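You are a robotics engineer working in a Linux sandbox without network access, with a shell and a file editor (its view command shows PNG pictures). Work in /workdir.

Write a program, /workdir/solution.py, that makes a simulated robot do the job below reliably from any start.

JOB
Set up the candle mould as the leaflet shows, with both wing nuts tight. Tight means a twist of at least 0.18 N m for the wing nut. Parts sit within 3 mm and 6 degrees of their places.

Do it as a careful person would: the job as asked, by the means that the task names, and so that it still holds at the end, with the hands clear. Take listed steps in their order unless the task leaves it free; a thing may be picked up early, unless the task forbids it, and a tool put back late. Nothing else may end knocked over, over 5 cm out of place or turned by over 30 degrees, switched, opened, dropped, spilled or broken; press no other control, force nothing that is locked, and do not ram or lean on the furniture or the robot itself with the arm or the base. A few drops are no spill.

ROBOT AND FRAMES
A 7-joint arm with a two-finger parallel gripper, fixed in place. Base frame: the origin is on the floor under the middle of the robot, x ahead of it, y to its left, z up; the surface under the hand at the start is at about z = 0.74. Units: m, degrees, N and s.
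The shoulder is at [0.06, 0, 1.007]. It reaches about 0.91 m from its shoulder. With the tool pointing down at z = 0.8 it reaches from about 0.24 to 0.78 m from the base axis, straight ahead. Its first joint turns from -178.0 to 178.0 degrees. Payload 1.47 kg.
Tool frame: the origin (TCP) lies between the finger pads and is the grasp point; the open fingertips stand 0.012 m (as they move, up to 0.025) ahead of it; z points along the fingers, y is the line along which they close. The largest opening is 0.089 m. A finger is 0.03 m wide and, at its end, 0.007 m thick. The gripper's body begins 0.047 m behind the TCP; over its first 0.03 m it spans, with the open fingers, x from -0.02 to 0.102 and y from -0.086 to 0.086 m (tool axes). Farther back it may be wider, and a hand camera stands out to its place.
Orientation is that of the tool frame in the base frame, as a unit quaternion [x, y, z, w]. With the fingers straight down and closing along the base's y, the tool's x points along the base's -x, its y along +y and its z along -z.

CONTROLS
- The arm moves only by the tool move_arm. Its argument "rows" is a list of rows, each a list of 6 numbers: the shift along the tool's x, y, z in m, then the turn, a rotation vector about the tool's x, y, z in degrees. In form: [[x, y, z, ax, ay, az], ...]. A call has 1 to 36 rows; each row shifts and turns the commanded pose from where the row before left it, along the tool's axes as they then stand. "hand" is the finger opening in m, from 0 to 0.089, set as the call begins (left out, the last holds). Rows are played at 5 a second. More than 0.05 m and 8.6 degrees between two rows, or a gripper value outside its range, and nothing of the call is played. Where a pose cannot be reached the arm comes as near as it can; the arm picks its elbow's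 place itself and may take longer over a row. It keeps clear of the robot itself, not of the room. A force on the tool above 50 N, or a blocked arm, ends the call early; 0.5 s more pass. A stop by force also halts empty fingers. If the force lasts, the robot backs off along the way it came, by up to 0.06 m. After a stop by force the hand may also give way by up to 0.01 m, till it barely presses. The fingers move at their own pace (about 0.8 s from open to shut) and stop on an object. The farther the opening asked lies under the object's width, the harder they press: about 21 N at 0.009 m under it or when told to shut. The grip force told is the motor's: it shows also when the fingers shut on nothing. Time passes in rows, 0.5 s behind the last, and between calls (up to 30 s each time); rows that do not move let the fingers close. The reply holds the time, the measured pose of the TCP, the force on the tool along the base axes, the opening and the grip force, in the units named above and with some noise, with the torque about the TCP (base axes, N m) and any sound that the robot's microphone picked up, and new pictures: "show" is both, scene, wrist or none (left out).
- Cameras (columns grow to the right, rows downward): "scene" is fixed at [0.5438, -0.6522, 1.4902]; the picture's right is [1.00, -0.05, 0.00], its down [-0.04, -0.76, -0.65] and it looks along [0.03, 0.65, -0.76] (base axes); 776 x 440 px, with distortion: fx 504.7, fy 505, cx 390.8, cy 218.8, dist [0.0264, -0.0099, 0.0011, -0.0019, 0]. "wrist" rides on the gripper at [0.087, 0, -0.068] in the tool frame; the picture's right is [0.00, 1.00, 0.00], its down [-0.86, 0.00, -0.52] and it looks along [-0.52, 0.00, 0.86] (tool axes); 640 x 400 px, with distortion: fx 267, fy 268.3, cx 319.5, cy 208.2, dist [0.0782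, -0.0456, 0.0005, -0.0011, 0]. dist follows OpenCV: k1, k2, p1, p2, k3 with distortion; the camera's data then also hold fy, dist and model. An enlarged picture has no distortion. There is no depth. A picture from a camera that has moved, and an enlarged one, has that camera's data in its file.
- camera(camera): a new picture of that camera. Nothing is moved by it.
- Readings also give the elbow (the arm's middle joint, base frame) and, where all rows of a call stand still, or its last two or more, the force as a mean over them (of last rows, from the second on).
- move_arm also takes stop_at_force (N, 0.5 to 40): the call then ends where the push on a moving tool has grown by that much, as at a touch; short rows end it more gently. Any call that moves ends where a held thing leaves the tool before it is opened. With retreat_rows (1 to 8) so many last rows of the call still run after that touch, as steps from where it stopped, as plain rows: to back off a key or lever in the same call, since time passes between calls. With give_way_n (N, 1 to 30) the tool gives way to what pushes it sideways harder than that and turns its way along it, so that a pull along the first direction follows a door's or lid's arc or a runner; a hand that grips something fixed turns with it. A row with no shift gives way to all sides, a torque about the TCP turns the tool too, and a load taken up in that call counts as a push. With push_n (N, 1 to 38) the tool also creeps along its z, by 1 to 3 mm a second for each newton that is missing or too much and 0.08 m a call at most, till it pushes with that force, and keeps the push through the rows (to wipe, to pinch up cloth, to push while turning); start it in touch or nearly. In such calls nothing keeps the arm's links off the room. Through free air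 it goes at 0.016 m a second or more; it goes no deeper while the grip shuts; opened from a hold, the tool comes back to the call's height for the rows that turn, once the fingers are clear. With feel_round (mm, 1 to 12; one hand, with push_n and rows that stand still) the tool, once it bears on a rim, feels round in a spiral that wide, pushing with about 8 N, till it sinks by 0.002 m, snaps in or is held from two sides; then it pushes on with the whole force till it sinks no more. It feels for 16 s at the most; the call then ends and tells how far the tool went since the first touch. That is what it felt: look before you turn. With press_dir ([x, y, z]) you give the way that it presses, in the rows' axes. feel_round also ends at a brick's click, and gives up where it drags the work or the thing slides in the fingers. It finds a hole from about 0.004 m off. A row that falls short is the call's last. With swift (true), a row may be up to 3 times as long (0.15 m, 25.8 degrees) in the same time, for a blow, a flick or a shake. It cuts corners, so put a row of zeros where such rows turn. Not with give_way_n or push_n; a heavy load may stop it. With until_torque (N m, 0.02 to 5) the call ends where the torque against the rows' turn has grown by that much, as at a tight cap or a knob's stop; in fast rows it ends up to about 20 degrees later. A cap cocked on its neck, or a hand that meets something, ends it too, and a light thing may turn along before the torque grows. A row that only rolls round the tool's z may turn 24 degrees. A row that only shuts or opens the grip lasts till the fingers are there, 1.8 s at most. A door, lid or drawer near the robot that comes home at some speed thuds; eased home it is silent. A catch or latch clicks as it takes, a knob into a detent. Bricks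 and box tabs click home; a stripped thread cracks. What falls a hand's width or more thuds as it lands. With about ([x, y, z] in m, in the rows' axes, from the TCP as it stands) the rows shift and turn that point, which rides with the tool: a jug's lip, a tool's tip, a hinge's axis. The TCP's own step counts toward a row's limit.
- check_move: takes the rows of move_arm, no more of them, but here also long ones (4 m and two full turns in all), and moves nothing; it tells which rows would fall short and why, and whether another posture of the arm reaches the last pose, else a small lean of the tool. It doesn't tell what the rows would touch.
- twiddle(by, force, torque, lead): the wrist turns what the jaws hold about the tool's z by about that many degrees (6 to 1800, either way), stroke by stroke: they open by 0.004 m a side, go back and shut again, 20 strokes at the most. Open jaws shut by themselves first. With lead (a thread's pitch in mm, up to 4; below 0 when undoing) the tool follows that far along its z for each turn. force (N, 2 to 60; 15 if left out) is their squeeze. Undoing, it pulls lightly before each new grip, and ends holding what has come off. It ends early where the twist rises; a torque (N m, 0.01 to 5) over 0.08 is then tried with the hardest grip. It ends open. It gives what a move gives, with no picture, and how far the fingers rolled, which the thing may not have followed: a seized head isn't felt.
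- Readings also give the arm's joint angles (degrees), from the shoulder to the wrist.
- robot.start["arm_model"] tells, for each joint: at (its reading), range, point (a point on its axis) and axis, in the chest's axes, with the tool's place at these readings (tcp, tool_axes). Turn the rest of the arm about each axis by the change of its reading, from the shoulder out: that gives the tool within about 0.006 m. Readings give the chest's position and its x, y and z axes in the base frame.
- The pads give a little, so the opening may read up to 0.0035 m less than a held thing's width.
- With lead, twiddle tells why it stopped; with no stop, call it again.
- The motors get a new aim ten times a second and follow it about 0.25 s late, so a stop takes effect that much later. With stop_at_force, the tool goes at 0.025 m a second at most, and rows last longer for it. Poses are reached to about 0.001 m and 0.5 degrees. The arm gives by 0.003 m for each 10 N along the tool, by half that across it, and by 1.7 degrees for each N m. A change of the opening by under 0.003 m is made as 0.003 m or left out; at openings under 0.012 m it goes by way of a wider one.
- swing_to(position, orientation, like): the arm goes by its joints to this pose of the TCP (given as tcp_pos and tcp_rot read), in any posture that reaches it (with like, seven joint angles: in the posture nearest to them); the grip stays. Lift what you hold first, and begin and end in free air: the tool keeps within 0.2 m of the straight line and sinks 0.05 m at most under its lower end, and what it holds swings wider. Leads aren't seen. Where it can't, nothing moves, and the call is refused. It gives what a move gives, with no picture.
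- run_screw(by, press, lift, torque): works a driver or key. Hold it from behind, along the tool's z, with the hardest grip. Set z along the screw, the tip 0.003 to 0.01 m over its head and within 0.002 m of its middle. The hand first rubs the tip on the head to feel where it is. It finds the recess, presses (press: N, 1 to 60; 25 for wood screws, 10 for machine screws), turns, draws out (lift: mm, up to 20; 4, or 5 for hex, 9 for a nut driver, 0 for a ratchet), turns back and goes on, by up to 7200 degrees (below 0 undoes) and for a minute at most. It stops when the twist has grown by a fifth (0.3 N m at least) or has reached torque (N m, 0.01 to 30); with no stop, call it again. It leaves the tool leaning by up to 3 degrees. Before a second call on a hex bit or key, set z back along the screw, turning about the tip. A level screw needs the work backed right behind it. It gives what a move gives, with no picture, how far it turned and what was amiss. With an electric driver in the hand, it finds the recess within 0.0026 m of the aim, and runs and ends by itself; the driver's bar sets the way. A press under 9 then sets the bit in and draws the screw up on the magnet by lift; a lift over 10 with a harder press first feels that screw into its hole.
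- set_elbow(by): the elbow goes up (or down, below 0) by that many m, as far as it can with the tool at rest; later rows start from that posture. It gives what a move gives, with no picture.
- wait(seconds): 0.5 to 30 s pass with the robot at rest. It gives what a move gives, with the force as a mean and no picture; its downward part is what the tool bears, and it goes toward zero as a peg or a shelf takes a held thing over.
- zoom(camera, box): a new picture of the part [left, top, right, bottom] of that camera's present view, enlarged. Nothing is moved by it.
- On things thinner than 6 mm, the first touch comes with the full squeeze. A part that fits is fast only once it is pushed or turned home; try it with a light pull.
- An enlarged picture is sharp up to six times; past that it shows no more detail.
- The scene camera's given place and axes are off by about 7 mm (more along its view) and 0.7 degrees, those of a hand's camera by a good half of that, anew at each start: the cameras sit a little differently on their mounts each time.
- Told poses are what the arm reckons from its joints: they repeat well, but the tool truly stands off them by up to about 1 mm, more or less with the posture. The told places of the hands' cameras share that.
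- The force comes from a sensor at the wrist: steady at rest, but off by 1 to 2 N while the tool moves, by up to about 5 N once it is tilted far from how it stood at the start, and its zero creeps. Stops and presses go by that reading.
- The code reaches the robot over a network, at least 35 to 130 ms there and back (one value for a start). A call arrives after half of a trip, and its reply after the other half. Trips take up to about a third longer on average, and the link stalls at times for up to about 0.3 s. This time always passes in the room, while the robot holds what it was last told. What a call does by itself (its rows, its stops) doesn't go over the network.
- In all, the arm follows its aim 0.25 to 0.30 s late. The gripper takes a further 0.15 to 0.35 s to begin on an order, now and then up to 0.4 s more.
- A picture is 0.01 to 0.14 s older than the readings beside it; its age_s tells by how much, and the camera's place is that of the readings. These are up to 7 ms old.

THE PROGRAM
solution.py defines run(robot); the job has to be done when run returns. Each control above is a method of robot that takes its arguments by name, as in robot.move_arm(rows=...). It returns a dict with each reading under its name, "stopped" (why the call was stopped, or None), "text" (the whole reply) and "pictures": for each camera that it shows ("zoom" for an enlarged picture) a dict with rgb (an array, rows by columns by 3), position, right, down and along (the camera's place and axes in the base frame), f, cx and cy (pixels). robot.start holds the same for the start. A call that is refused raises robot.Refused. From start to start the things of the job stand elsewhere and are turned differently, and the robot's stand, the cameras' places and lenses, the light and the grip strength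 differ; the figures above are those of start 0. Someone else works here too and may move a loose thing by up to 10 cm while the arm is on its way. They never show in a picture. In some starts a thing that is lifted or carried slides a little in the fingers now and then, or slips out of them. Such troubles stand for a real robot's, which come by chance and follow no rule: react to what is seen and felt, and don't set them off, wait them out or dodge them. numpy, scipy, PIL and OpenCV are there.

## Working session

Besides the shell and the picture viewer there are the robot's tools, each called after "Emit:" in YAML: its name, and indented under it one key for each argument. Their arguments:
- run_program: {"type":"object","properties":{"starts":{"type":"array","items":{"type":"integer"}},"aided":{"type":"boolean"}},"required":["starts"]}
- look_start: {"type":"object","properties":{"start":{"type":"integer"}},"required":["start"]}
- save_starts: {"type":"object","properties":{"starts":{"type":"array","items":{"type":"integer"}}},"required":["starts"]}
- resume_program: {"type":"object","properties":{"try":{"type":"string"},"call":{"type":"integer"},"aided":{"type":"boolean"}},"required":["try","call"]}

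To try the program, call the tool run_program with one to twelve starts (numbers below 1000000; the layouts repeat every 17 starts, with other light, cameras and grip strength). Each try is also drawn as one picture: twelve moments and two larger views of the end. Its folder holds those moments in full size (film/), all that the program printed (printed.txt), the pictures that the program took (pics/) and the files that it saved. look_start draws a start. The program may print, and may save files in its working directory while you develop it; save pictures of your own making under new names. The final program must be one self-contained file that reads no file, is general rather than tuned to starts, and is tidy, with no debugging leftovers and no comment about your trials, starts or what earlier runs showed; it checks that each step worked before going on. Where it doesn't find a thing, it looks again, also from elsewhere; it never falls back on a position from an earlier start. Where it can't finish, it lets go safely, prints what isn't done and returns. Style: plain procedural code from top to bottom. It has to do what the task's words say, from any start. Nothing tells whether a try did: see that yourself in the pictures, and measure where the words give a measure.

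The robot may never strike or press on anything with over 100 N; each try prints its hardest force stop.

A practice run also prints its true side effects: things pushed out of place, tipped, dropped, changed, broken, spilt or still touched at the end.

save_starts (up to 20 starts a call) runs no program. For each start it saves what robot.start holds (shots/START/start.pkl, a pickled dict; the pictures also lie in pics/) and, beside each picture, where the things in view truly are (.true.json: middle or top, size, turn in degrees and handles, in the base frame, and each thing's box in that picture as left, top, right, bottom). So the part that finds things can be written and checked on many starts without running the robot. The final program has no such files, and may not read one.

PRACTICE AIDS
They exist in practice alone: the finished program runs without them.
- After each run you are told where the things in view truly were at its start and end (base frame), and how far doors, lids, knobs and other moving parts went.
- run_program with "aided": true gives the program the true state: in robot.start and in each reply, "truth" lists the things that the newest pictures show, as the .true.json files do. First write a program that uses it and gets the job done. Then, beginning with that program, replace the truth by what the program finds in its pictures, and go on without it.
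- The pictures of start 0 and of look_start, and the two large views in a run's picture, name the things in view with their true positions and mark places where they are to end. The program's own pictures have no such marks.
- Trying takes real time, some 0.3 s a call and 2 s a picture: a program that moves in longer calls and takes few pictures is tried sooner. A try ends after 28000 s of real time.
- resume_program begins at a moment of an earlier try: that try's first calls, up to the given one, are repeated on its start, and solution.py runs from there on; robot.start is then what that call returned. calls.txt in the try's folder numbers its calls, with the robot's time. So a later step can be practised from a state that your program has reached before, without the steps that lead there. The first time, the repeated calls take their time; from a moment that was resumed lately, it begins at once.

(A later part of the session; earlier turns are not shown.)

```bash
cd /workdir && cat src/a_models.py src/b_vision.py
```

```text
"""Sets up the candle mould: seals, wick pins, tubes, bridge, wing nuts.

Poses are 4x4 matrices in the base frame, in metres; model sizes are in millimetres.
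Every thing is found by fitting its model's edges to pictures of the wrist camera.
"""
from itertools import product

import cv2
import numpy as np
from scipy.spatial.transform import Rotation

inv = np.linalg.inv
norm = np.linalg.norm

TABLE = 0.74
SHOULDER = np.array([0.06, 0.0, 1.007])
SIDES = {'round': 32, 'square': 4, 'six-sided': 6}
SEAT_X = {'round': -68, 'square': 0, 'six-sided': 68}
STUD_X = (-119, 119)
NUTS = ('first nut', 'second nut')
LEAN = 60                                # the leaflet's slope
LENS = np.array([0.087, 0.0, -0.068])    # the wrist camera in the tool frame
UP = np.array([0.0, 0.0, 1.0])
SEARCH_LOW, SEARCH_HIGH = (0.31, -0.68), (0.97, 0.70)
MAP_CELL = 0.004
ON_TABLE = (10, 10, 0.1, 0.1, 0.1, 20)   # a fit's play in mm and degrees
SEEN, FOUND, SURE = 0.4, 0.5, 0.65       # a picture's support that confirms a thing, finds it anew, ends all doubt
PITCH = 0.001                            # the studs' thread
TWIST = 0.48                             # N m to which the nuts are turned

S = {}       # the robot, its last reading, the commanded pose, the camera's correction
THINGS = {}  # name: kind, pose, and whether it is seated on the mould


# ---------------------------------------------------------------- geometry

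def shift(x=0.0, y=0.0, z=0.0):
    T = np.eye(4)
    T[:3, 3] = x, y, z
    return T


def turn(x=0.0, y=0.0, z=0.0):
    T = np.eye(4)
    T[:3, :3] = Rotation.from_rotvec([x, y, z], degrees=True).as_matrix()
    return T


def apply(T, P):
    return P @ np.swapaxes(T[..., :3, :3], -1, -2) + (T[:3, 3] if T.ndim == 2 else T[..., None, :3, 3])


def placed(T, p):
    T = T.copy()
    T[:3, 3] = p
    return T


def unit(v):
    return v / np.maximum(norm(v, axis=-1, keepdims=True), 1e-12)


def rotvec(T):
    return Rotation.from_matrix(T[:3, :3]).as_rotvec(degrees=True)


def angle(a, b, axis):
    return np.degrees(np.arctan2((np.cross(a, b) * axis).sum(-1), (a * b).sum(-1)))


def tilt(T):
    return np.degrees(np.arccos(np.clip(T[..., 2, 2], -1, 1)))


def azimuth(p):
    return np.degrees(np.arctan2(p[1] - SHOULDER[1], p[0] - SHOULDER[0]))


# ---------------------------------------------------------------- models

def lathe(profile, n, x=0):
    """A closed (apothem, height) profile swept round an n-gon: vertices and quads."""
    k = 1 / np.cos(np.pi / n) if n <= 6 else 1.0
    angles = (np.arange(n) + 0.5 * (n == 4)) * 2 * np.pi / n
    V = [[x + k * r * np.cos(a), k * r * np.sin(a), z] for r, z in profile for a in angles]
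    m = len(profile)
    F = [[i * n + j, i * n + (j + 1) % n, (i + 1) % m * n + (j + 1) % n, (i + 1) % m * n + j]
         for i in range(m) for j in range(n)]
    return np.array(V), np.array(F)


def ring(inner, outer, low, high, n, x=0):
    return lathe([(inner, low), (outer, low), (outer, high), (inner, high)], n, x)


def box(xs, ys, zs):
    (x0, x1), (y0, y1) = sorted(xs), sorted(ys)
    V = [[x, y, z] for z in sorted(zs) for x, y in ((x0, y0), (x1, y0), (x1, y1), (x0, y1))]
    return np.array(V, float), np.array([[3, 2, 1, 0], [4, 5, 6, 7], [0, 1, 5, 4],
                                         [1, 2, 6, 5], [2, 3, 7, 6], [3, 0, 4, 7]])


def wing(side):
    outline = [(6.3, 2.5), (15.8, 5.4), (19.6, 12), (18.7, 18.7), (13.2, 19.6), (6.1, 8.7)]
    V = [[side * x, side * y, z] for y in (-2.25, 2.25) for x, z in outline]
    F = [[j, j + 6, (j + 1) % 6 + 6, (j + 1) % 6] for j in range(6)]
    return np.array(V), np.array(F + [[0, 1, 2, 3], [0, 3, 4, 5], [9, 8, 7, 6], [11, 10, 9, 6]])


def hole_mark(radius, z, x):
    return ring(radius, radius + 0.01, z - 0.01, z + 0.01, 16, x)


def mesh(pieces):
    starts = np.cumsum([0] + [len(V) for V, _ in pieces])
    V = np.vstack([V for V, _ in pieces]) / 1000
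    F = np.vstack([F + s for (_, F), s in zip(pieces, starts)])
    N = np.cross(V[F[:, 2]] - V[F[:, 0]], V[F[:, 3]] - V[F[:, 1]])
    F, N = F[norm(N, axis=1) > 1e-12], unit(N[norm(N, axis=1) > 1e-12])
    faces_at = {}
    for i, face in enumerate(F.tolist()):
        for a, b in zip(face, face[1:] + face[:1]):
            faces_at.setdefault((min(a, b), max(a, b)), []).append(i)
    E = np.array([[*ends, faces[0], faces[-1]] for ends, faces in faces_at.items()])
    E = E[norm(V[E[:, 0]] - V[E[:, 1]], axis=1) > 1e-4]
    sharp = (N[E[:, 2]] * N[E[:, 3]]).sum(1) < np.cos(np.radians(25))
    return dict(V=V, F=F, N=N, E=E, sharp=sharp, pieces=np.split(V, starts[1:-1]),
                middle=(V.min(0) + V.max(0)) / 2, radius=norm(np.ptp(V, axis=0)) / 2)


def surface(m, gap):
    """Points over a mesh's faces, at most gap apart."""
    points = []
    for a, b, c, d in m['V'][m['F']]:
        u = np.linspace(0, 1, 2 + int(max(norm(b - a), norm(c - d)) / gap))[:, None, None]
        v = np.linspace(0, 1, 2 + int(max(norm(d - a), norm(c - b)) / gap))[:, None]
        points.append(((a + u * (b - a)) * (1 - v) + (d + u * (c - d)) * v).reshape(-1, 3))
    points = np.vstack(points)
    return points[np.unique(np.round(points * 2 / gap), axis=0, return_index=True)[1]]


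def model(pieces, rests, period):
    """rests: the ways it can lie on the table, the usual one first; period: its symmetry in yaw."""
    m = mesh(pieces)
    m['rests'] = [shift(z=-apply(T, m['V'])[:, 2].min()) @ placed(T, -apply(T, m['middle']) * [1, 1, 0])
                  if i or period == 0 else T for i, T in enumerate(rests)]
    return dict(m, period=period or 360, fine=surface(m, 0.002), coarse=surface(m, 0.008))


def build_models():
    upright = np.eye(4)
    stud = [(0, 15), (3, 15), (3, 138), (2.4, 139), (0, 139)]
    shaft = [(0, 15), (2.4, 15), (2.4, 100), (0.75, 106), (0, 106)]
    V, F = box((0, 297), (-210, 210), (-1, 0))
    models = {
        'base': model([box((-134.5, 134.5), (-42, 42), (3, 15))]
                      + [ring(24.4, 27.1, 15, 21.2, SIDES[s], SEAT_X[s]) for s in SIDES]
                      + [lathe(stud, 16, x) for x in STUD_X], [upright], 360),
        'stud': model([lathe([(0, 125), (3, 125), *stud[2:]], 24)], [upright], 10),
        'leaflet': model([(apply(turn(y=-LEAN), V) + [0, 0, 4], F)], [upright], 360),
        'block': model([box((-75, 75), (-22, 22), (0, 16))], [upright], 180),
        'bridge': model([box((-132.8, 132.8), (-10, 10), (0, 14))]
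                        + [hole_mark(3.4, z, x) for x in (*STUD_X, *SEAT_X.values()) for z in (0, 14)],
                        [upright, turn(x=90)], 180),
        'pin': model([lathe(shaft, 16), ring(0, 9, 12, 15, 24), ring(0, 2.4, 0, 12, 16)],
                     [turn(y=95.2)], 0),
        'nut': model([ring(3.3, 8, 0, 9, 24), wing(1), wing(-1)],
                     [turn(x=90), turn(x=107), turn(x=90) @ turn(z=17), turn(x=90) @ turn(z=-17),
                      upright, turn(x=180)], 0)}
    seal = [(2.75, 0), (23, 0), (23, 16), (19.6, 16), (19.6, 21), (17.6, 25), (4.15, 25), (2.75, 23)]
    for shape, n in SIDES.items():
        period = 360 // n if n <= 6 else 10
        models[shape + ' seal'] = model([lathe(seal, n)], [upright, turn(x=180), turn(x=90)], period)
        models[shape + ' tube'] = model([ring(20.05, 22.95, 0, 80, n)], [upright, turn(x=90)], period)
    return models


MODELS = build_models()


def reach_of_tips(width):
    """How far the fingertips stand ahead of the TCP at this opening."""
    return np.sqrt(0.055 ** 2 - (width / 2 - 0.009) ** 2) - 0.030


def hand_model(width):
    key = 'hand', round(width * 1000)
    if key not in MODELS:
        y, tip = key[1] / 2, 1000 * reach_of_tips(width)
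        pieces = [box((-33, 33), (-52, 52), (-150, -60)), box((-26, 26), (-40, 40), (-60, -47)),
                  box((-53, -28), (-17, 17), (-125, -83))]
        for s in (-1, 1):
            pieces += [box((-15, 15), (s * y, s * (y + 7.5)), (tip - 18, tip)),
                       box((-16, 16), (s * y, s * (y + 14)), (tip - 42, tip - 18)),
                       box((-17, 17), (s * y, s * (y + 23)), (tip - 54, tip - 42)),
                       box((-17, 17), (s * y, s * (y + 34)), (tip - 70, tip - 54)),
                       box((-13, 13), (s * 20, s * (56 + 0.68 * y)), (-100, tip - 61))]
        camera = [box((68, 106), (-19, 19), (-90, -50)), box((30, 80), (-8, 8), (-125, -82)),
                  ring(0, 46, -270, -140, 12)]
        whole = mesh(pieces + camera)
        MODELS[key] = dict(mesh(pieces), corners=whole['V'], coarse=surface(whole, 0.008))
    return MODELS[key]


# ---------------------------------------------------------------- fitting models to pictures

def picture_record(view, tool, riders):
    """A picture made ready for edge work; riders are the meshes and poses of the hand and its load."""
    told = np.eye(4)
    told[:3] = np.array([view['right'], view['down'], view['along'], view['position']]).T
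    image = cv2.GaussianBlur(np.log(view['rgb'].astype(np.float32) + 25), (0, 0), 0.9)
    grain = np.median(norm(image[:, 2:] - image[:, :-2], axis=2)) / 2
    return dict(image=image, floor=max(0.005, 2 * grain), tool=tool, mount=inv(tool) @ told,
                riders=riders, f=view['f'], centre=np.array([view['cx'], view['cy']]))


def camera_pose(pic):
    return pic['tool'] @ S['mount_error'] @ pic['mount']


def project(pic, P):
    Q = apply(inv(camera_pose(pic)), P)
    return Q[..., :2] / np.maximum(Q[..., 2:], 0.01) * pic['f'] + pic['centre']


def hidden(m, eye, P):
    """Which of the points P the mesh hides from the eye, all in the mesh's frame."""
    height = ((eye - m['V'][m['F'][:, 0]]) * m['N']).sum(1)
    corners, rays = m['V'][m['F'][height > 0]] - eye, P - eye
    behind = rays @ m['N'][height > 0].T + height[height > 0] < -1.5e-4
    for i in range(4):
        behind &= rays @ np.cross(corners[:, i], corners[:, (i + 1) % 4]).T <= 1e-14
    return behind.any(1)


def outline(m, eye, gap):
    """Points on the edges of a mesh that the eye sees, gap radians apart, and the edges' directions."""
    V, E = m['V'], m['E']
    front = ((eye - V[m['F'][:, 0]]) * m['N']).sum(1) > 0
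    a, b = front[E[:, 2]], front[E[:, 3]]
    E = E[(a != b) | (a & b & m['sharp'])]
    start, step = V[E[:, 0]], V[E[:, 1]] - V[E[:, 0]]
    ends = np.cumsum(norm(unit(start - eye) - unit(start + step - eye), axis=1))
    at = np.arange(gap / 2, ends[-1], gap)
    i = np.searchsorted(ends, at)
    P = start[i] + step[i] * (1 - (ends[i] - at) / np.diff(ends, prepend=0)[i])[:, None]
    seen = ~hidden(m, eye, P)
    return P[seen], unit(step[i][seen])


def visible_edges(pic, kind, pose, covers):
    """The thing's edge points that the picture shows: places, pixels and normals in the picture."""
    eye = camera_pose(pic)[:3, 3]
    P, D = outline(MODELS[kind], apply(inv(pose), eye), 4 / pic['f'])
    P, D = apply(pose, P), D @ pose[:3, :3].T
    u = project(pic, P)
    seen = ((u > 5) & (u < np.array(pic['image'].shape[1::-1]) - 6)).all(1)
    for m, T in pic['riders'] + covers:
        to_middle, rays = apply(T, m['middle']) - eye, unit(P - eye)
        near = seen & (norm(np.cross(rays, to_middle), axis=1) < m['radius'])
        if near.any():
            seen[near] = ~hidden(m, apply(inv(T), eye), apply(inv(T), P[near]))
    return P[seen], u[seen], unit(project(pic, P + 1e-4 * D) - u)[seen, ::-1] * [1, -1]


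def nearest_edges(pic, u, normals, reach):
    """Looks along each normal for the picture's edge: its offset in pixels and a weight."""
    k = np.arange(-reach - 2, reach + 3)
    profile = 0
    for aside in (-2, 0, 2):
        xy = (u + aside * normals[:, ::-1] * [1, -1])[:, None] + k[:, None] * normals[:, None]
        profile = profile + cv2.remap(pic['image'], xy.astype(np.float32), None, cv2.INTER_LINEAR,
                                      borderMode=cv2.BORDER_REPLICATE) / 3
    slope = norm(profile[:, 2:] - profile[:, :-2], axis=2) / 2
    mid, k = slope[:, 1:-1], k[2:-2]
    weight = (mid >= slope[:, :-2]) * (mid > slope[:, 2:]) * mid ** 2 / (mid ** 2 + (2 * pic['floor']) ** 2)
    i, j = np.arange(len(u)), np.argmax(weight * mid ** 0.25 * np.exp(-1.4 * (k / reach) ** 2), axis=1)
    left, top, right = slope[i, j], slope[i, j + 1], slope[i, j + 2]
    between = np.clip(0.5 * (left - right) / np.minimum(left - 2 * top + right, -1e-9), -0.5, 0.5)
    return k[j] + between, weight[i, j]


def twist(step, axes, about):
    """The motion that shifts by step[:3] mm and turns by step[3:] degrees along the axes, about a point."""
    frame = placed(axes, about)
    return frame @ shift(*step[:3] / 1000) @ turn(*step[3:]) @ inv(frame)


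def covering(*but):
    return [(MODELS[t['kind']], t['pose']) for name, t in THINGS.items()
            if name not in but and t['pose'] is not None]


def fit(pics, kind, pose, play, span, covers, axes=np.eye(4), mount_play=None):
    """Moves the pose, by about play (mm and degrees along the axes), till the model's edges lie on the
    pictures' edges, which may be span metres away. With mount_play the camera's mount is fitted too.
    Returns the pose and the share of its visible edges that the pictures bear out."""
    sigma = np.array([*play, *(mount_play or [1e-4] * 6)], float)
    moved, middle = np.zeros(12), MODELS[kind]['middle']
    for part in (1, 1, 0.6, 0.4, 0.25, 0.15, 0.1, 0.05):
        J, offsets, weights, scales = [], [], [], []
        for pic in pics:
            P, u, normals = visible_edges(pic, kind, pose, covers)
            if len(P) < 5:
                continue
            camera = camera_pose(pic)
            Q = apply(inv(camera), P)
            reach = int(np.clip(span * part * pic['f'] / np.median(Q[:, 2]), 2, 40))
            offset, weight = nearest_edges(pic, u, normals, reach)
            g = np.column_stack([normals, -(normals * Q[:, :2]).sum(1) / Q[:, 2]]) * pic['f'] / Q[:, 2:]
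            g = g @ camera[:3, :3].T
            A, B = axes[:3, :3], pic['tool'][:3, :3]
            J.append(np.hstack([g @ A / 1000, np.radians(np.cross(P - apply(pose, middle), g) @ A),
                                -g @ B / 1000, -np.radians(np.cross(P - camera[:3, 3], g) @ B)]))
            offsets.append(offset)
            weights.append(weight)
            scales.append(np.full(len(P), max(0.7, reach / 4)))
        if not J:
            return pose, 0.0
        J, offsets, weights, scales = map(np.concatenate, (J, offsets, weights, scales))
        step = np.zeros(12)
        for width in (3, 2, 1.5, 1, 1):
            w = 0.1 * weights / scales ** 2 / (1 + ((offsets - J @ step) / scales / width) ** 2)
            step = np.linalg.solve(J.T @ (J * w[:, None]) + np.diag(sigma ** -2),
                                   J.T @ (w * offsets) - moved / sigma ** 2)
        moved += step
        pose = twist(step[:6], axes, apply(pose, middle)) @ pose
        if mount_play:
            S['mount_error'] = twist(step[6:], np.eye(4), LENS) @ S['mount_error']
    return pose, support(pics, kind, pose, covers)[0]


def support(pics, kind, pose, covers):
    """The share of the thing's visible edge points at which the pictures have a like edge, and their number."""
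    agree = []
    for pic in pics:
        P, u, normals = visible_edges(pic, kind, pose, covers)
        if len(P) >= 5:
            slack = max(1.0, 0.0005 * pic['f'] / norm(P.mean(0) - camera_pose(pic)[:3, 3]))
            offset, weight = nearest_edges(pic, u, normals, int(slack) + 1)
            at = (u + offset[:, None] * normals)[None].astype(np.float32)
            c, s = cv2.remap(edge_field(pic), at, None, cv2.INTER_LINEAR)[0].T
            along = (c * (normals[:, 0] ** 2 - normals[:, 1] ** 2) + s * 2 * normals.prod(1)) / (np.hypot(c, s) + 1e-9)
            agree.append(weight * (abs(offset) < slack + 0.3) * np.clip(2 * along - 0.7, 0, 1))
    agree = np.concatenate(agree or [[]])
    return agree.sum() / (len(agree) + 10), len(agree)


# ---------------------------------------------------------------- searching for things

def edge_field(pic):
    """The picture's colour gradient with its angle doubled, so that opposite gradients agree."""
    if 'field' not in pic:
        gx, gy = (cv2.Sobel(pic['image'], cv2.CV_32F, *d) / 8 for d in ((1, 0), (0, 1)))
        pic['field'] = np.dstack([(gx * gx - gy * gy).sum(2), 2 * (gx * gy).sum(2)])
    return pic['field']


def edge_rays(pic, covers):
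    """Rays to the picture's edges that no known thing explains, and the mask of what is left to see."""
    field = edge_field(pic)
    size = np.sqrt(norm(field, axis=2))
    free = np.zeros(size.shape, np.uint8)
    free[3:-3, 3:-3] = 1
    for m, T in pic['riders'] + covers:
        for piece in m['pieces']:
            hull = cv2.convexHull(np.clip(project(pic, apply(T, piece)), -1e4, 1e4).astype(np.int32))
            cv2.fillConvexPoly(free, hull, 0)
            cv2.polylines(free, [hull], True, 0, 4)
    y, x = np.nonzero(free * (size > pic['floor']))
    angle = np.arctan2(field[y, x, 1], field[y, x, 0]) / 2
    dx, dy = np.round(np.cos(angle)).astype(int), np.round(np.sin(angle)).astype(int)
    ridge = (size[y, x] >= size[y + dy, x + dx]) & (size[y, x] > size[y - dy, x - dx])
    x, y, angle = x[ridge], y[ridge], angle[ridge]
    camera = camera_pose(pic)
    rays = [np.column_stack([(np.column_stack(u) - pic['centre']) / pic['f'], np.ones(len(x))]) @ camera[:3, :3].T
            for u in ((x, y), (x - np.sin(angle), y + np.cos(angle)))]
    weight = size[y, x] ** 2 / (size[y, x] ** 2 + (2.5 * pic['floor']) ** 2)
    ok = rays[0][:, 2] < -0.3
    return dict(pic=pic, free=free, eye=camera[:3, 3], weight=weight[ok], rays=[r[ok] / r[ok, 2:] for r in rays])


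def from_above(pic, image, corner, shape, cell, z):
    """An image of the picture's size, laid onto a grid at the level z."""
    lens = np.array([[pic['f'], 0, pic['centre'][0]], [0, pic['f'], pic['centre'][1]], [0, 0, 1]])
    grid = np.array([[0, cell, corner[0]], [cell, 0, corner[1]], [0, 0, z], [0, 0, 1]])
    return cv2.warpPerspective(image, lens @ inv(camera_pose(pic))[:3] @ grid, shape[::-1],
                               flags=cv2.WARP_INVERSE_MAP | cv2.INTER_LINEAR)


def edge_layer(views, corner, shape, cell, z):
    """The views' edges laid onto the level z: per cell, the mean of their doubled directions."""
    total, seen = np.zeros((*shape, 2), np.float32), np.zeros(shape, np.float32)
    for view in views:
        a, b = (view['eye'][:2] + r[:, :2] * (z - view['eye'][2]) for r in view['rays'])
        i, d = np.round((a - corner) / cell).astype(int), (b - a) @ [1, 1j]
        ok = ((i >= 0) & (i < shape)).all(1)
        vote = (view['weight'] * d * d / abs(d) / cell)[ok]
        layer = np.dstack([np.bincount(i[ok] @ [shape[1], 1], v, shape[0] * shape[1]).reshape(shape)
                           for v in (vote.real, vote.imag)]).astype(np.float32)
        layer = cv2.GaussianBlur(layer, (0, 0), 1.0) * 3.5
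        free = from_above(view['pic'], view['free'], corner, shape, cell, z)
        total += layer * (free / np.maximum(1, norm(layer, axis=2)))[..., None]
        seen += free
    return np.moveaxis(total / (seen + 0.7)[..., None], 2, 0).copy()


def likely_poses(pics, kind, rests, low, high, cell, covers, count):
    """Slides the model's top view over the table between low and high; returns the best places."""
    m = MODELS[kind]
    pad = int(m['radius'] * 1.6 / cell) + 2
    size = np.ceil((np.array(high) - low) / cell).astype(int)
    corner, shape = np.array(low) - pad * cell, tuple(int(n) for n in size + 2 * pad)
    views = [edge_rays(pic, covers) for pic in pics]
    layers, poses, best, which = {}, [], np.full(size, -1, np.float32), np.zeros(size, int)
    level = 2 * cell
    for rest in rests:
        P, D = outline(m, apply(inv(rest), np.array([0.0007, 0.0011, 10])), max(0.002, m['radius'] / 14) / 10)
        P, D = apply(rest, P), D @ rest[:3, :3].T
        P, D = P[P[:, 2] < 0.1], unit(D[P[:, 2] < 0.1, :2]) @ [1, 1j]
        period = m['period'] if abs(rest[2, 2]) > 0.99 else 360
        step = min(15, np.degrees(2 * cell / norm(P[:, :2], axis=1).max()))
        for yaw in np.linspace(0, period, int(np.ceil(period / step)), endpoint=False):
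            cells = np.round(apply(turn(z=yaw), P) / [cell, cell, level]).astype(int) + [pad, pad, 0]
            score = np.zeros(size, np.float32)
            for (i, j, k), d in zip(cells.tolist(), ((D * np.exp(1j * np.radians(yaw))) ** 2).tolist()):
                if k not in layers:
                    layers[k] = edge_layer(views, corner, shape, cell, S['table'] + k * level)
                score += d.real / len(P) * layers[k][0, i:i + size[0], j:j + size[1]]
                score += d.imag / len(P) * layers[k][1, i:i + size[0], j:j + size[1]]
            which[score > best] = len(poses)
            best = np.maximum(best, score)
            poses.append(turn(z=yaw) @ rest)
    found, apart = [], max(2, int(0.01 / cell))
    for _ in range(count):
        i, j = np.unravel_index(np.argmax(best), best.shape)
        found.append((best[i, j], shift(low[0] + i * cell, low[1] + j * cell, S['table']) @ poses[which[i, j]]))
        best[max(0, i - apart):i + apart + 1, max(0, j - apart):j + apart + 1] = -1
    return found


def blobs(pics, low, high, covers, count):
    """Places on the table where edges of all directions crowd together, as on a small unknown thing."""
    cell = 0.002
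    shape = tuple(int(n) for n in (np.array(high) - low) / cell)
    total, seen = np.zeros(shape, np.float32), np.zeros(shape, np.float32)
    for pic in pics:
        free, image = (from_above(pic, a, low, shape, cell, S['table'] + 0.008)
                       for a in (edge_rays(pic, covers)['free'], pic['image']))
        gx, gy = (cv2.Sobel(image, cv2.CV_32F, *d) / 8 for d in ((1, 0), (0, 1)))
        z = ((gx + 1j * gy) ** 2).sum(2)
        z *= cv2.erode(free, np.ones((3, 3))) / (abs(z) + 0.03 ** 2)
        size, c, s, share = (cv2.GaussianBlur(a.astype(np.float32), (0, 0), 4) for a in (abs(z), z.real, z.imag, free))
        total += size - np.hypot(c, s)
        seen += share
    score = total / (seen + 0.7)
    score -= 1.5 * cv2.GaussianBlur(score, (0, 0), 20)
    places = []
    for _ in range(count):
        i, j = np.unravel_index(np.argmax(score), shape)
        places.append(np.array([low[0] + i * cell, low[1] + j * cell, S['table']]))
        score[max(0, i - 14):i + 15, max(0, j - 14):j + 15] = -1
    return places
```

```bash
cd /workdir && cat src/c_motion.py src/d_plan.py
```

```text
# ---------------------------------------------------------------- the arm's posture and room

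def posture(T):
    """The arm with its elbow up at the tool poses T: its stretch, its last three joints, elbow and wrist."""
    x, z, tcp = T[..., :3, 0], T[..., :3, 2], T[..., :3, 3] - SHOULDER
    offset = unit(np.cross(z, np.cross(UP, tcp)))
    for _ in range(6):
        wrist = tcp - 0.247 * z - 0.076 * offset
        stretch, out = norm(wrist, axis=-1, keepdims=True), unit(wrist)
        side = unit(np.cross(UP, out))
        along = np.minimum((0.2977 ** 2 - 0.3512 ** 2 + stretch ** 2) / (2 * stretch), 0.2977)
        elbow = along * out + np.sqrt(np.maximum(0.2977 ** 2 - along ** 2, 0)) * np.cross(out, side)
        forearm = unit(unit(wrist - elbow) + 0.226 * np.cross(side, unit(wrist - elbow)))
        hinge = unit(np.cross(forearm, z))
        offset = unit(offset + 2 * np.cross(z, hinge))
    return dict(stretch=stretch[..., 0], swivel=angle(side, hinge, forearm), bend=angle(forearm, z, hinge),
                roll=angle(offset, x, z), elbow=elbow + SHOULDER, wrist=wrist + SHOULDER)


def strain(T):
    """How awkward the tool poses are for the arm; 100 or more where it cannot take them."""
    arm = posture(T)
    shares = [(arm['stretch'] - 0.58) / 0.065, (0.33 - arm['stretch']) / 0.1, (35 - arm['bend']) / 29,
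              abs(arm['swivel']) / 125, abs(arm['roll']) / 160]
    return sum(np.maximum(share, 0) ** 4 + 100 * (share > 1) for share in shares)


def height_map(margin, *but):
    """The tops of all things over a grid on the table, widened by margin."""
    heights = np.zeros((360, 500), np.float32)
    for m, pose in covering(*but):
        P = apply(pose, m['fine'])
        np.maximum.at(heights, map_cells(P), P[:, 2])
    size = 2 * round(margin / MAP_CELL) + 1
    return cv2.dilate(heights, cv2.getStructuringElement(cv2.MORPH_ELLIPSE, (size, size)))


def map_cells(P):
    return (np.clip(P[..., 0] / MAP_CELL, 0, 359).astype(int),
            np.clip(P[..., 1] / MAP_CELL + 250, 0, 499).astype(int))


def body_points(T, width, load=()):
    """Points on the hand, on its load (given in the tool frame) and under the forearm, for each pose."""
    arm = posture(T)
    spine = [arm['wrist'] + t * (arm['elbow'] - arm['wrist']) for t in np.arange(0, 0.7, 0.07)]
    spine += [arm['wrist'] + t * (T[:, :3, 3] - 0.247 * T[:, :3, 2] - arm['wrist']) for t in (0.33, 0.67, 1)]
    under = [(x, y, -np.sqrt(0.058 ** 2 - x * x - y * y)) for x in np.arange(-4, 5) * 0.0125
             for y in np.arange(-4, 5) * 0.0125 if np.hypot(x, y) < 0.058]
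    forearm = (np.stack(spine, 1)[:, :, None] + under).reshape(len(T), -1, 3)
    return np.hstack([apply(T, np.vstack([hand_model(width)['coarse'], *load])), forearm])


def crowding(P, maps):
    """How near each set of points comes to the things; 100 or more where it would touch one."""
    cells, cost = map_cells(P), 0
    for heights, above, weight in zip(maps, (0.0005, 0.005, 0.012), (100, 1.5, 0.5)):
        count = (P[..., 2] < heights[cells] + above).sum(-1)
        cost = cost + weight * count ** 0.25
    return cost


def room(*but):
    return [height_map(margin, *but) for margin in (0.004, 0.008, 0.02)]


# ---------------------------------------------------------------- moving

def keep(reply):
    S['reply'], S['width'] = reply, reply['gripper_width']
    S['tool'] = shift(*reply['tcp_pos']) @ turn(*Rotation.from_quat(reply['tcp_rot']).as_rotvec(degrees=True))


def follow(path, **options):
    """Moves the tool through the poses; returns why it stopped early, or None."""
    for first in range(0, len(path), 36):
        poses = [S['aim'], *path[first:first + 36]]
        steps = [inv(a) @ b for a, b in zip(poses, poses[1:])]
        keep(S['robot'].move_arm(rows=[[*T[:3, 3].tolist(), *rotvec(T).tolist()] for T in steps], **options))
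        stop = S['reply']['stopped'] or next((key for key in S['reply'] if 'out of reach' in key), None)
        S['aim'] = S['tool'] if stop else poses[-1]
        if stop:
            return stop
    return None


def line(start, goal, step=0.03, degrees=7.0):
    spin = rotvec(inv(start) @ goal)
    way = goal[:3, 3] - start[:3, 3]
    count = int(max(1, np.ceil(norm(way) / step), np.ceil(norm(spin) / degrees)))
    return [placed(start @ turn(*spin * t), start[:3, 3] + way * t) for t in np.arange(1, count + 1) / count]


def glide(path, **options):
    """Moves through free air and comes to rest; the reading then trims the commanded pose's estimate."""
    stop = follow([*path, path[-1]], **options)
    check_grip()
    if stop:
        raise RuntimeError('the arm was stopped on its way: ' + stop)
    error = inv(S['aim']) @ S['tool']
    gain = 0.15 if norm(error[:3, 3]) < 0.002 and norm(rotvec(error)) < 1.5 else 1.0
    S['aim'] = S['aim'] @ shift(*gain * error[:3, 3]) @ turn(*gain * rotvec(error))


def sink(depth, force, step=0.002):
    """Lowers the tool by depth at most, till it pushes with that force; tells whether it met something."""
    start = S['aim']
    stop = follow(line(start, shift(z=-depth) @ start, step), stop_at_force=force)
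    if stop and norm(S['tool'][:2, 3] - start[:2, 3]) < 0.003:
        S['aim'] = placed(start, [*start[:2, 3], S['tool'][2, 3]])
    return bool(stop)


def rise(height, step=0.02, **options):
    glide(within_reach(np.array(line(S['aim'], shift(z=height) @ S['aim'], step))), **options)


def set_hand(width):
    follow([S['aim']] * 2, hand=float(width))


def check_grip():
    """Raises if the thing in the hand has left it."""
    if S['held'] and S['width'] < S['held']['width'] - 0.0025:
        name = S['held']['name']
        THINGS[name]['last'], S['held'] = S['tool'] @ S['held']['pose'], None
        raise RuntimeError(f'the {name} slipped out of the fingers')


def within_reach(path):
    """Draws those poses toward the shoulder for which the arm is too short."""
    for _ in range(3):
        excess = np.maximum(posture(path)['stretch'] - 0.6455, 0)
        path[:, :2, 3] -= excess[:, None] * unit(path[:, :2, 3] - SHOULDER[:2])
    return path


def polar(T):
    """A tool pose as azimuth, radius and height about the shoulder, its lean there, and its roll."""
    heading = azimuth(T[:3, 3])
    local = turn(z=-heading) @ T
    lean = unit(np.cross(-UP, local[:3, 2])) * tilt(local @ turn(x=180))
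    roll = rotvec(inv(turn(*lean) @ turn(x=180)) @ local)[2]
    return np.array([heading, norm(T[:2, 3] - SHOULDER[:2]), T[2, 3], *lean[:2], roll])


def from_polar(heading, radius, height, lean_x, lean_y, roll):
    return (shift(*SHOULDER[:2], height) @ turn(z=heading) @ shift(x=radius) @ turn(lean_x, lean_y)
            @ turn(x=180) @ turn(z=roll))


def sweep(start, goal):
    """Poses round the shoulder from start to goal, rolling the way that the last joint allows."""
    a, options = polar(start), []
    for winding in (0, 360, -360):
        change = polar(goal) + [0, 0, 0, 0, 0, winding] - a
        length = norm([np.radians(change[0]) * max(a[1], a[1] + change[1]), *change[1:3]])
        spin = norm([*change[3:5], abs(change[5]) + abs(change[0])])
        count = int(max(1, np.ceil(length / 0.035), np.ceil(spin / 7.5)))
        path = np.array([from_polar(*a + change * t) for t in np.linspace(0, 1, count + 1)])
        wraps = (abs(np.diff(posture(path)['roll'])) > 180).sum()
        options.append((wraps, count, path))
    return min(options, key=lambda option: option[:2])[2]


def route(goal, width):
    """The way up, and the way over all things and down to the goal."""
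    held = S['held']
    load = [apply(held['pose'], MODELS[THINGS[held['name']]['kind']]['coarse'])] if held else []
    heights, direct = np.maximum(height_map(0.024), S['table']), sweep(S['aim'], goal)
    for level in np.arange(direct[:, 2, 3].min(), max(1.15, direct[0, 2, 3] + 0.01), 0.015):
        path = direct.copy()
        path[:, 2, 3] = np.maximum(path[:, 2, 3], level)
        P = body_points(within_reach(path), width, load)
        if (P[..., 2] - heights[map_cells(P)]).min() > 0.02:
            break
    up = line(S['aim'], placed(S['aim'], [*S['aim'][:2, 3], path[0, 2, 3]]))
    down = line(placed(goal, [*goal[:2, 3], path[-1, 2, 3]]), goal)
    return within_reach(np.array(up)), within_reach(np.array([*path[1:], *down]))


def travel(goal, hand=None):
    """Takes the tool to the goal; the opening changes and the elbow is raised once the hand is clear."""
    up, onward = route(goal, max(S['width'], hand or 0))
    sag = posture(S['aim'])['elbow'][2] - S['reply']['elbow'][2]
    if sag < 0.012 and (hand is None or abs(hand - S['width']) < 0.003):
        glide([*up, *onward])
        return
    if norm(up[-1][:3, 3] - S['aim'][:3, 3]) > 0.001:
        glide(up)
    if sag >= 0.012:
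        keep(S['robot'].set_elbow(by=float(sag) + 0.01))
    glide([*onward, *[goal] * (5 - len(onward))], **({} if hand is None else dict(hand=hand)))


# ---------------------------------------------------------------- choosing grips

def grip(point, heading, pitch, width, depth, aside=0, skew=0, cost=0.0, final=False):
    """A grip in the thing's frame: the point lies depth behind the fingertips and aside of the pads' middle.
    With a final grip the thing can be put into its place; the others serve to move or turn it first."""
    pose = (shift(*np.array(point) / 1000) @ turn(z=heading) @ turn(y=pitch) @ turn(x=180 + skew)
            @ shift(-aside / 1000, 0, depth / 1000 - reach_of_tips(width / 1000)))
    return dict(pose=pose, heading=heading, width=width / 1000, skew=skew, cost=cost, final=final)


def prism_grips(kind):
    n, grips = SIDES[kind.split()[0]], []
    for heading in range(0, 360, 180 // n if n <= 6 else 15):
        corners = n <= 6 and heading % (360 // n) != 0
        width = 46 / np.cos(np.pi / n) if corners else 46
        if 'tube' in kind:
            grips += [grip((0, 0, 72), heading, pitch, width, depth, cost=3 * corners + (14 - depth) / 8,
                           final=not corners and abs(pitch) <= 20 and depth == 14)
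                      for pitch, depth in product([*range(-60, 61, 5), *range(-130, 131, 20)], (14, 6))]
            continue
        grips += [grip((0, 0, 10.5), heading, pitch, width, depth, aside,
                       cost=3 * corners + abs(aside) / 16 + (14 - depth) / 10)
                  for pitch in range(-180, 180, 10) for depth, aside in ((14, 0), (6, 0), (5, 7), (5, -7))]
        for pitch, aside in product((-10, -5, 0, 5, 10), (-9, -5, 0, 5, 9)):
            lean = np.sin(np.radians(pitch))
            if not corners and (n <= 6 or abs(aside) < 9):
                grips.append(grip((0, 0, 13), heading, pitch, width, 4.5 - 15 * abs(lean) + aside * lean, aside,
                                  cost=abs(pitch) / 10 + abs(aside) / 9, final=True))
    return grips


def grips_for(kind):
    if kind == 'bridge':
        return [grip((x, 0, 8 + abs(skew) / 5), heading, pitch, 20, 5 - abs(skew) / 8, 8 * np.sign(pitch), skew,
                     cost=abs(x) / 40 + abs(skew) / 7, final=x == pitch == skew == 0)
                for x, heading, pitch, skew in product((0, -35, 35), (0, 180), range(-30, 31, 10),
                                                       (0, -5, 5, -10, 10, -15, 15))]
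    if kind == 'pin':
        return ([grip((0, 0, 85), heading, pitch, 4.8, 10, cost=abs(pitch) / 20, final=True)
                 for heading, pitch in product(range(0, 360, 15), range(-45, 21, 5))]
                + [grip((0, 0, 62), heading, pitch, 4.8, 3.5, cost=abs(abs(pitch) - 90) / 10, final=pitch < 0)
                   for heading, pitch in product(range(0, 360, 15), (-90, -85, -100, 90, 100))])
    if kind == 'nut':
        grips = [grip((0, 0, 12), heading, pitch, 40, 5, aside, cost=abs(pitch + 70) / 10 * (pitch != 0), final=True)
                 for heading in (-90, 90) for pitch, aside in ((-70, 5.8), (-80, 3), (-60, 7.5), (0, 0))]
        return grips + [grip((0, 0, 12), heading, side * (90 + lean), 40, 5.5 - abs(lean) / 40,
                             side * np.clip(lean * 0.3, -9, 9), skew, cost=abs(skew) / 3)
                        for heading, side, lean, skew in product((-90, 90), (-1, 1), range(-40, 51, 10),
                                                                 (0, -4, 4, -8, 8))]
    return prism_grips(kind)


def opening_for(width):
    return min(0.0885, width + (0.0105 if width == 0.04 else 0.016))


def headroom(tools, width):
    """How far the open or shut hand stands above the table; its body counts with a margin."""
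    corners = np.vstack([hand_model(w)['corners'] for w in (width, opening_for(width))])
    return (apply(tools, corners)[..., 2] - 0.1 * np.maximum(0, -corners[:, 2])).min(-1) - S['table']


def pick_options(name, maps):
    """The usable grips on the thing where it is, the easiest first."""
    kind, pose = THINGS[name]['kind'], THINGS[name]['pose']
    if 'grips' not in MODELS[kind]:
        MODELS[kind]['grips'] = grips_for(kind)
    options = []
    for width, final in {(g['width'], g['final']) for g in MODELS[kind]['grips']}:
        grips = [g for g in MODELS[kind]['grips'] if (g['width'], g['final']) == (width, final)]
        tools = pose @ np.array([g['pose'] for g in grips])
        lift = np.maximum(0, (0 if kind in ('nut', 'pin') else 0.0015) - headroom(tools, width))
        tools[:, 2, 3] += lift
        lean = 180 - tilt(tools)
        cost = (np.array([g['cost'] for g in grips]) + strain(tools) + (lean / 35) ** 2 + 800 * lift
                + 100 * ((lean > 62) | (lift > 0.003) | (abs(tools[:, 2, 1]) > 0.45)))
        best = [i for i in np.argsort(cost)[:150] if cost[i] < 100]
        if best:
            cost[best] += crowding(body_points(tools[best], opening_for(width)), maps)
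        options += [dict(grips[i], pose=inv(pose) @ tools[i], cost=cost[i]) for i in best if cost[i] < 100]
    return sorted(options, key=lambda g: g['cost'])


def plan_insertion(name, options, maps):
    """The easiest final grip, with the way round that the thing is to sit."""
    thing, plans = THINGS[name], []
    period = {'pin': 15, 'nut': 15}.get(thing['kind'], MODELS[thing['kind']]['period'])
    seats = np.array([thing['at'] @ turn(z=yaw) for yaw in range(0, 360, period)])
    for option in [g for g in options if g['final']]:
        if any(plan['total'] <= option['cost'] for plan in plans):
            break
        tools = THINGS[thing['onto']]['pose'] @ seats @ option['pose']
        cost = strain(tools) + crowding(body_points(tools, opening_for(option['width'])), maps)
        if cost.min() < 100:
            plans.append(dict(option, seat=seats[np.argmin(cost)], total=option['cost'] + cost.min()))
    return min(plans, key=lambda plan: plan['total'], default=None)


def free_spots(name):
    """A few clear places on the table within easy reach."""
    clear = cv2.distanceTransform((height_map(0, name) == 0).astype(np.uint8), cv2.DIST_L2, 5) * MAP_CELL
    P = np.array([apply(turn(z=heading), np.array([radius, 0, 0])) + [*SHOULDER[:2], S['table']]
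                  for heading, radius in product(range(-48, 49, 6), (0.36, 0.41, 0.46, 0.51, 0.56, 0.61))])
    P = P[P[:, 0] > 0.38]
    score = (np.minimum(clear[map_cells(P)], 0.15) - 0.05 * norm(P - THINGS[name]['last'][:3, 3], axis=1)
             - 0.2 * abs(norm(P[:, :2] - SHOULDER[:2], axis=1) - 0.48))
    return P[np.argsort(-score)[:4]]


def plan_move(name, options, maps):
    """The easiest way to set the thing down at a free spot, so that it is easier to take from there."""
    kind, plans = THINGS[name]['kind'], []
    m, spots = MODELS[kind], free_spots(name)
    lies = {'pin': {95.2: 0, -95.2: 0}, 'nut': {90: 0, -90: 0}, 'bridge': {0: 0}}.get(kind, {0: 0, 90: 8, -90: 8})
    for pitch, extra in lies.items():
        tried = 0
        for option in options:
            rest = turn(y=pitch) @ turn(z=-option['heading'])
            rest = placed(rest, [*-apply(rest, m['middle'])[:2], -apply(rest, m['V'])[:, 2].min()])
            tool = shift(z=S['table']) @ rest @ option['pose']
            if tilt(tool) < 118 or headroom(tool, option['width']) < -0.001 or tried == 6:
                continue
            tried += 1
            poses = np.array([shift(*p) @ turn(z=azimuth(p) + yaw) @ rest for p in spots for yaw in range(0, 360, 30)])
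            tools = poses @ option['pose']
            load = [apply(inv(option['pose']), m['coarse'])]
            cost = (option['cost'] + extra + ((180 - tilt(tool)) / 35) ** 2 + strain(tools)
                    + crowding(body_points(tools, opening_for(option['width']), load), maps)
                    + 2 * abs((poses[:, :2, 2] * unit(poses[:, :2, 3] - SHOULDER[:2])).sum(1))
                    + np.repeat(np.arange(len(spots)), 12) * 0.1)
            if cost.min() < 100:
                plans.append(dict(option, final=False, spot=poses[np.argmin(cost)], total=cost.min()))
    return min(plans, key=lambda plan: plan['total'], default=None)


def plan_for(name):
    """Straight into its place if that is easy, else to a free spot first; None if neither will do."""
    maps = room(name)
    options = pick_options(name, maps)
    direct = plan_insertion(name, options, maps)
    if direct and (direct['cost'] < options[0]['cost'] + 4 or THINGS[name]['on']):
        return direct
    return plan_move(name, options, maps) or direct
```

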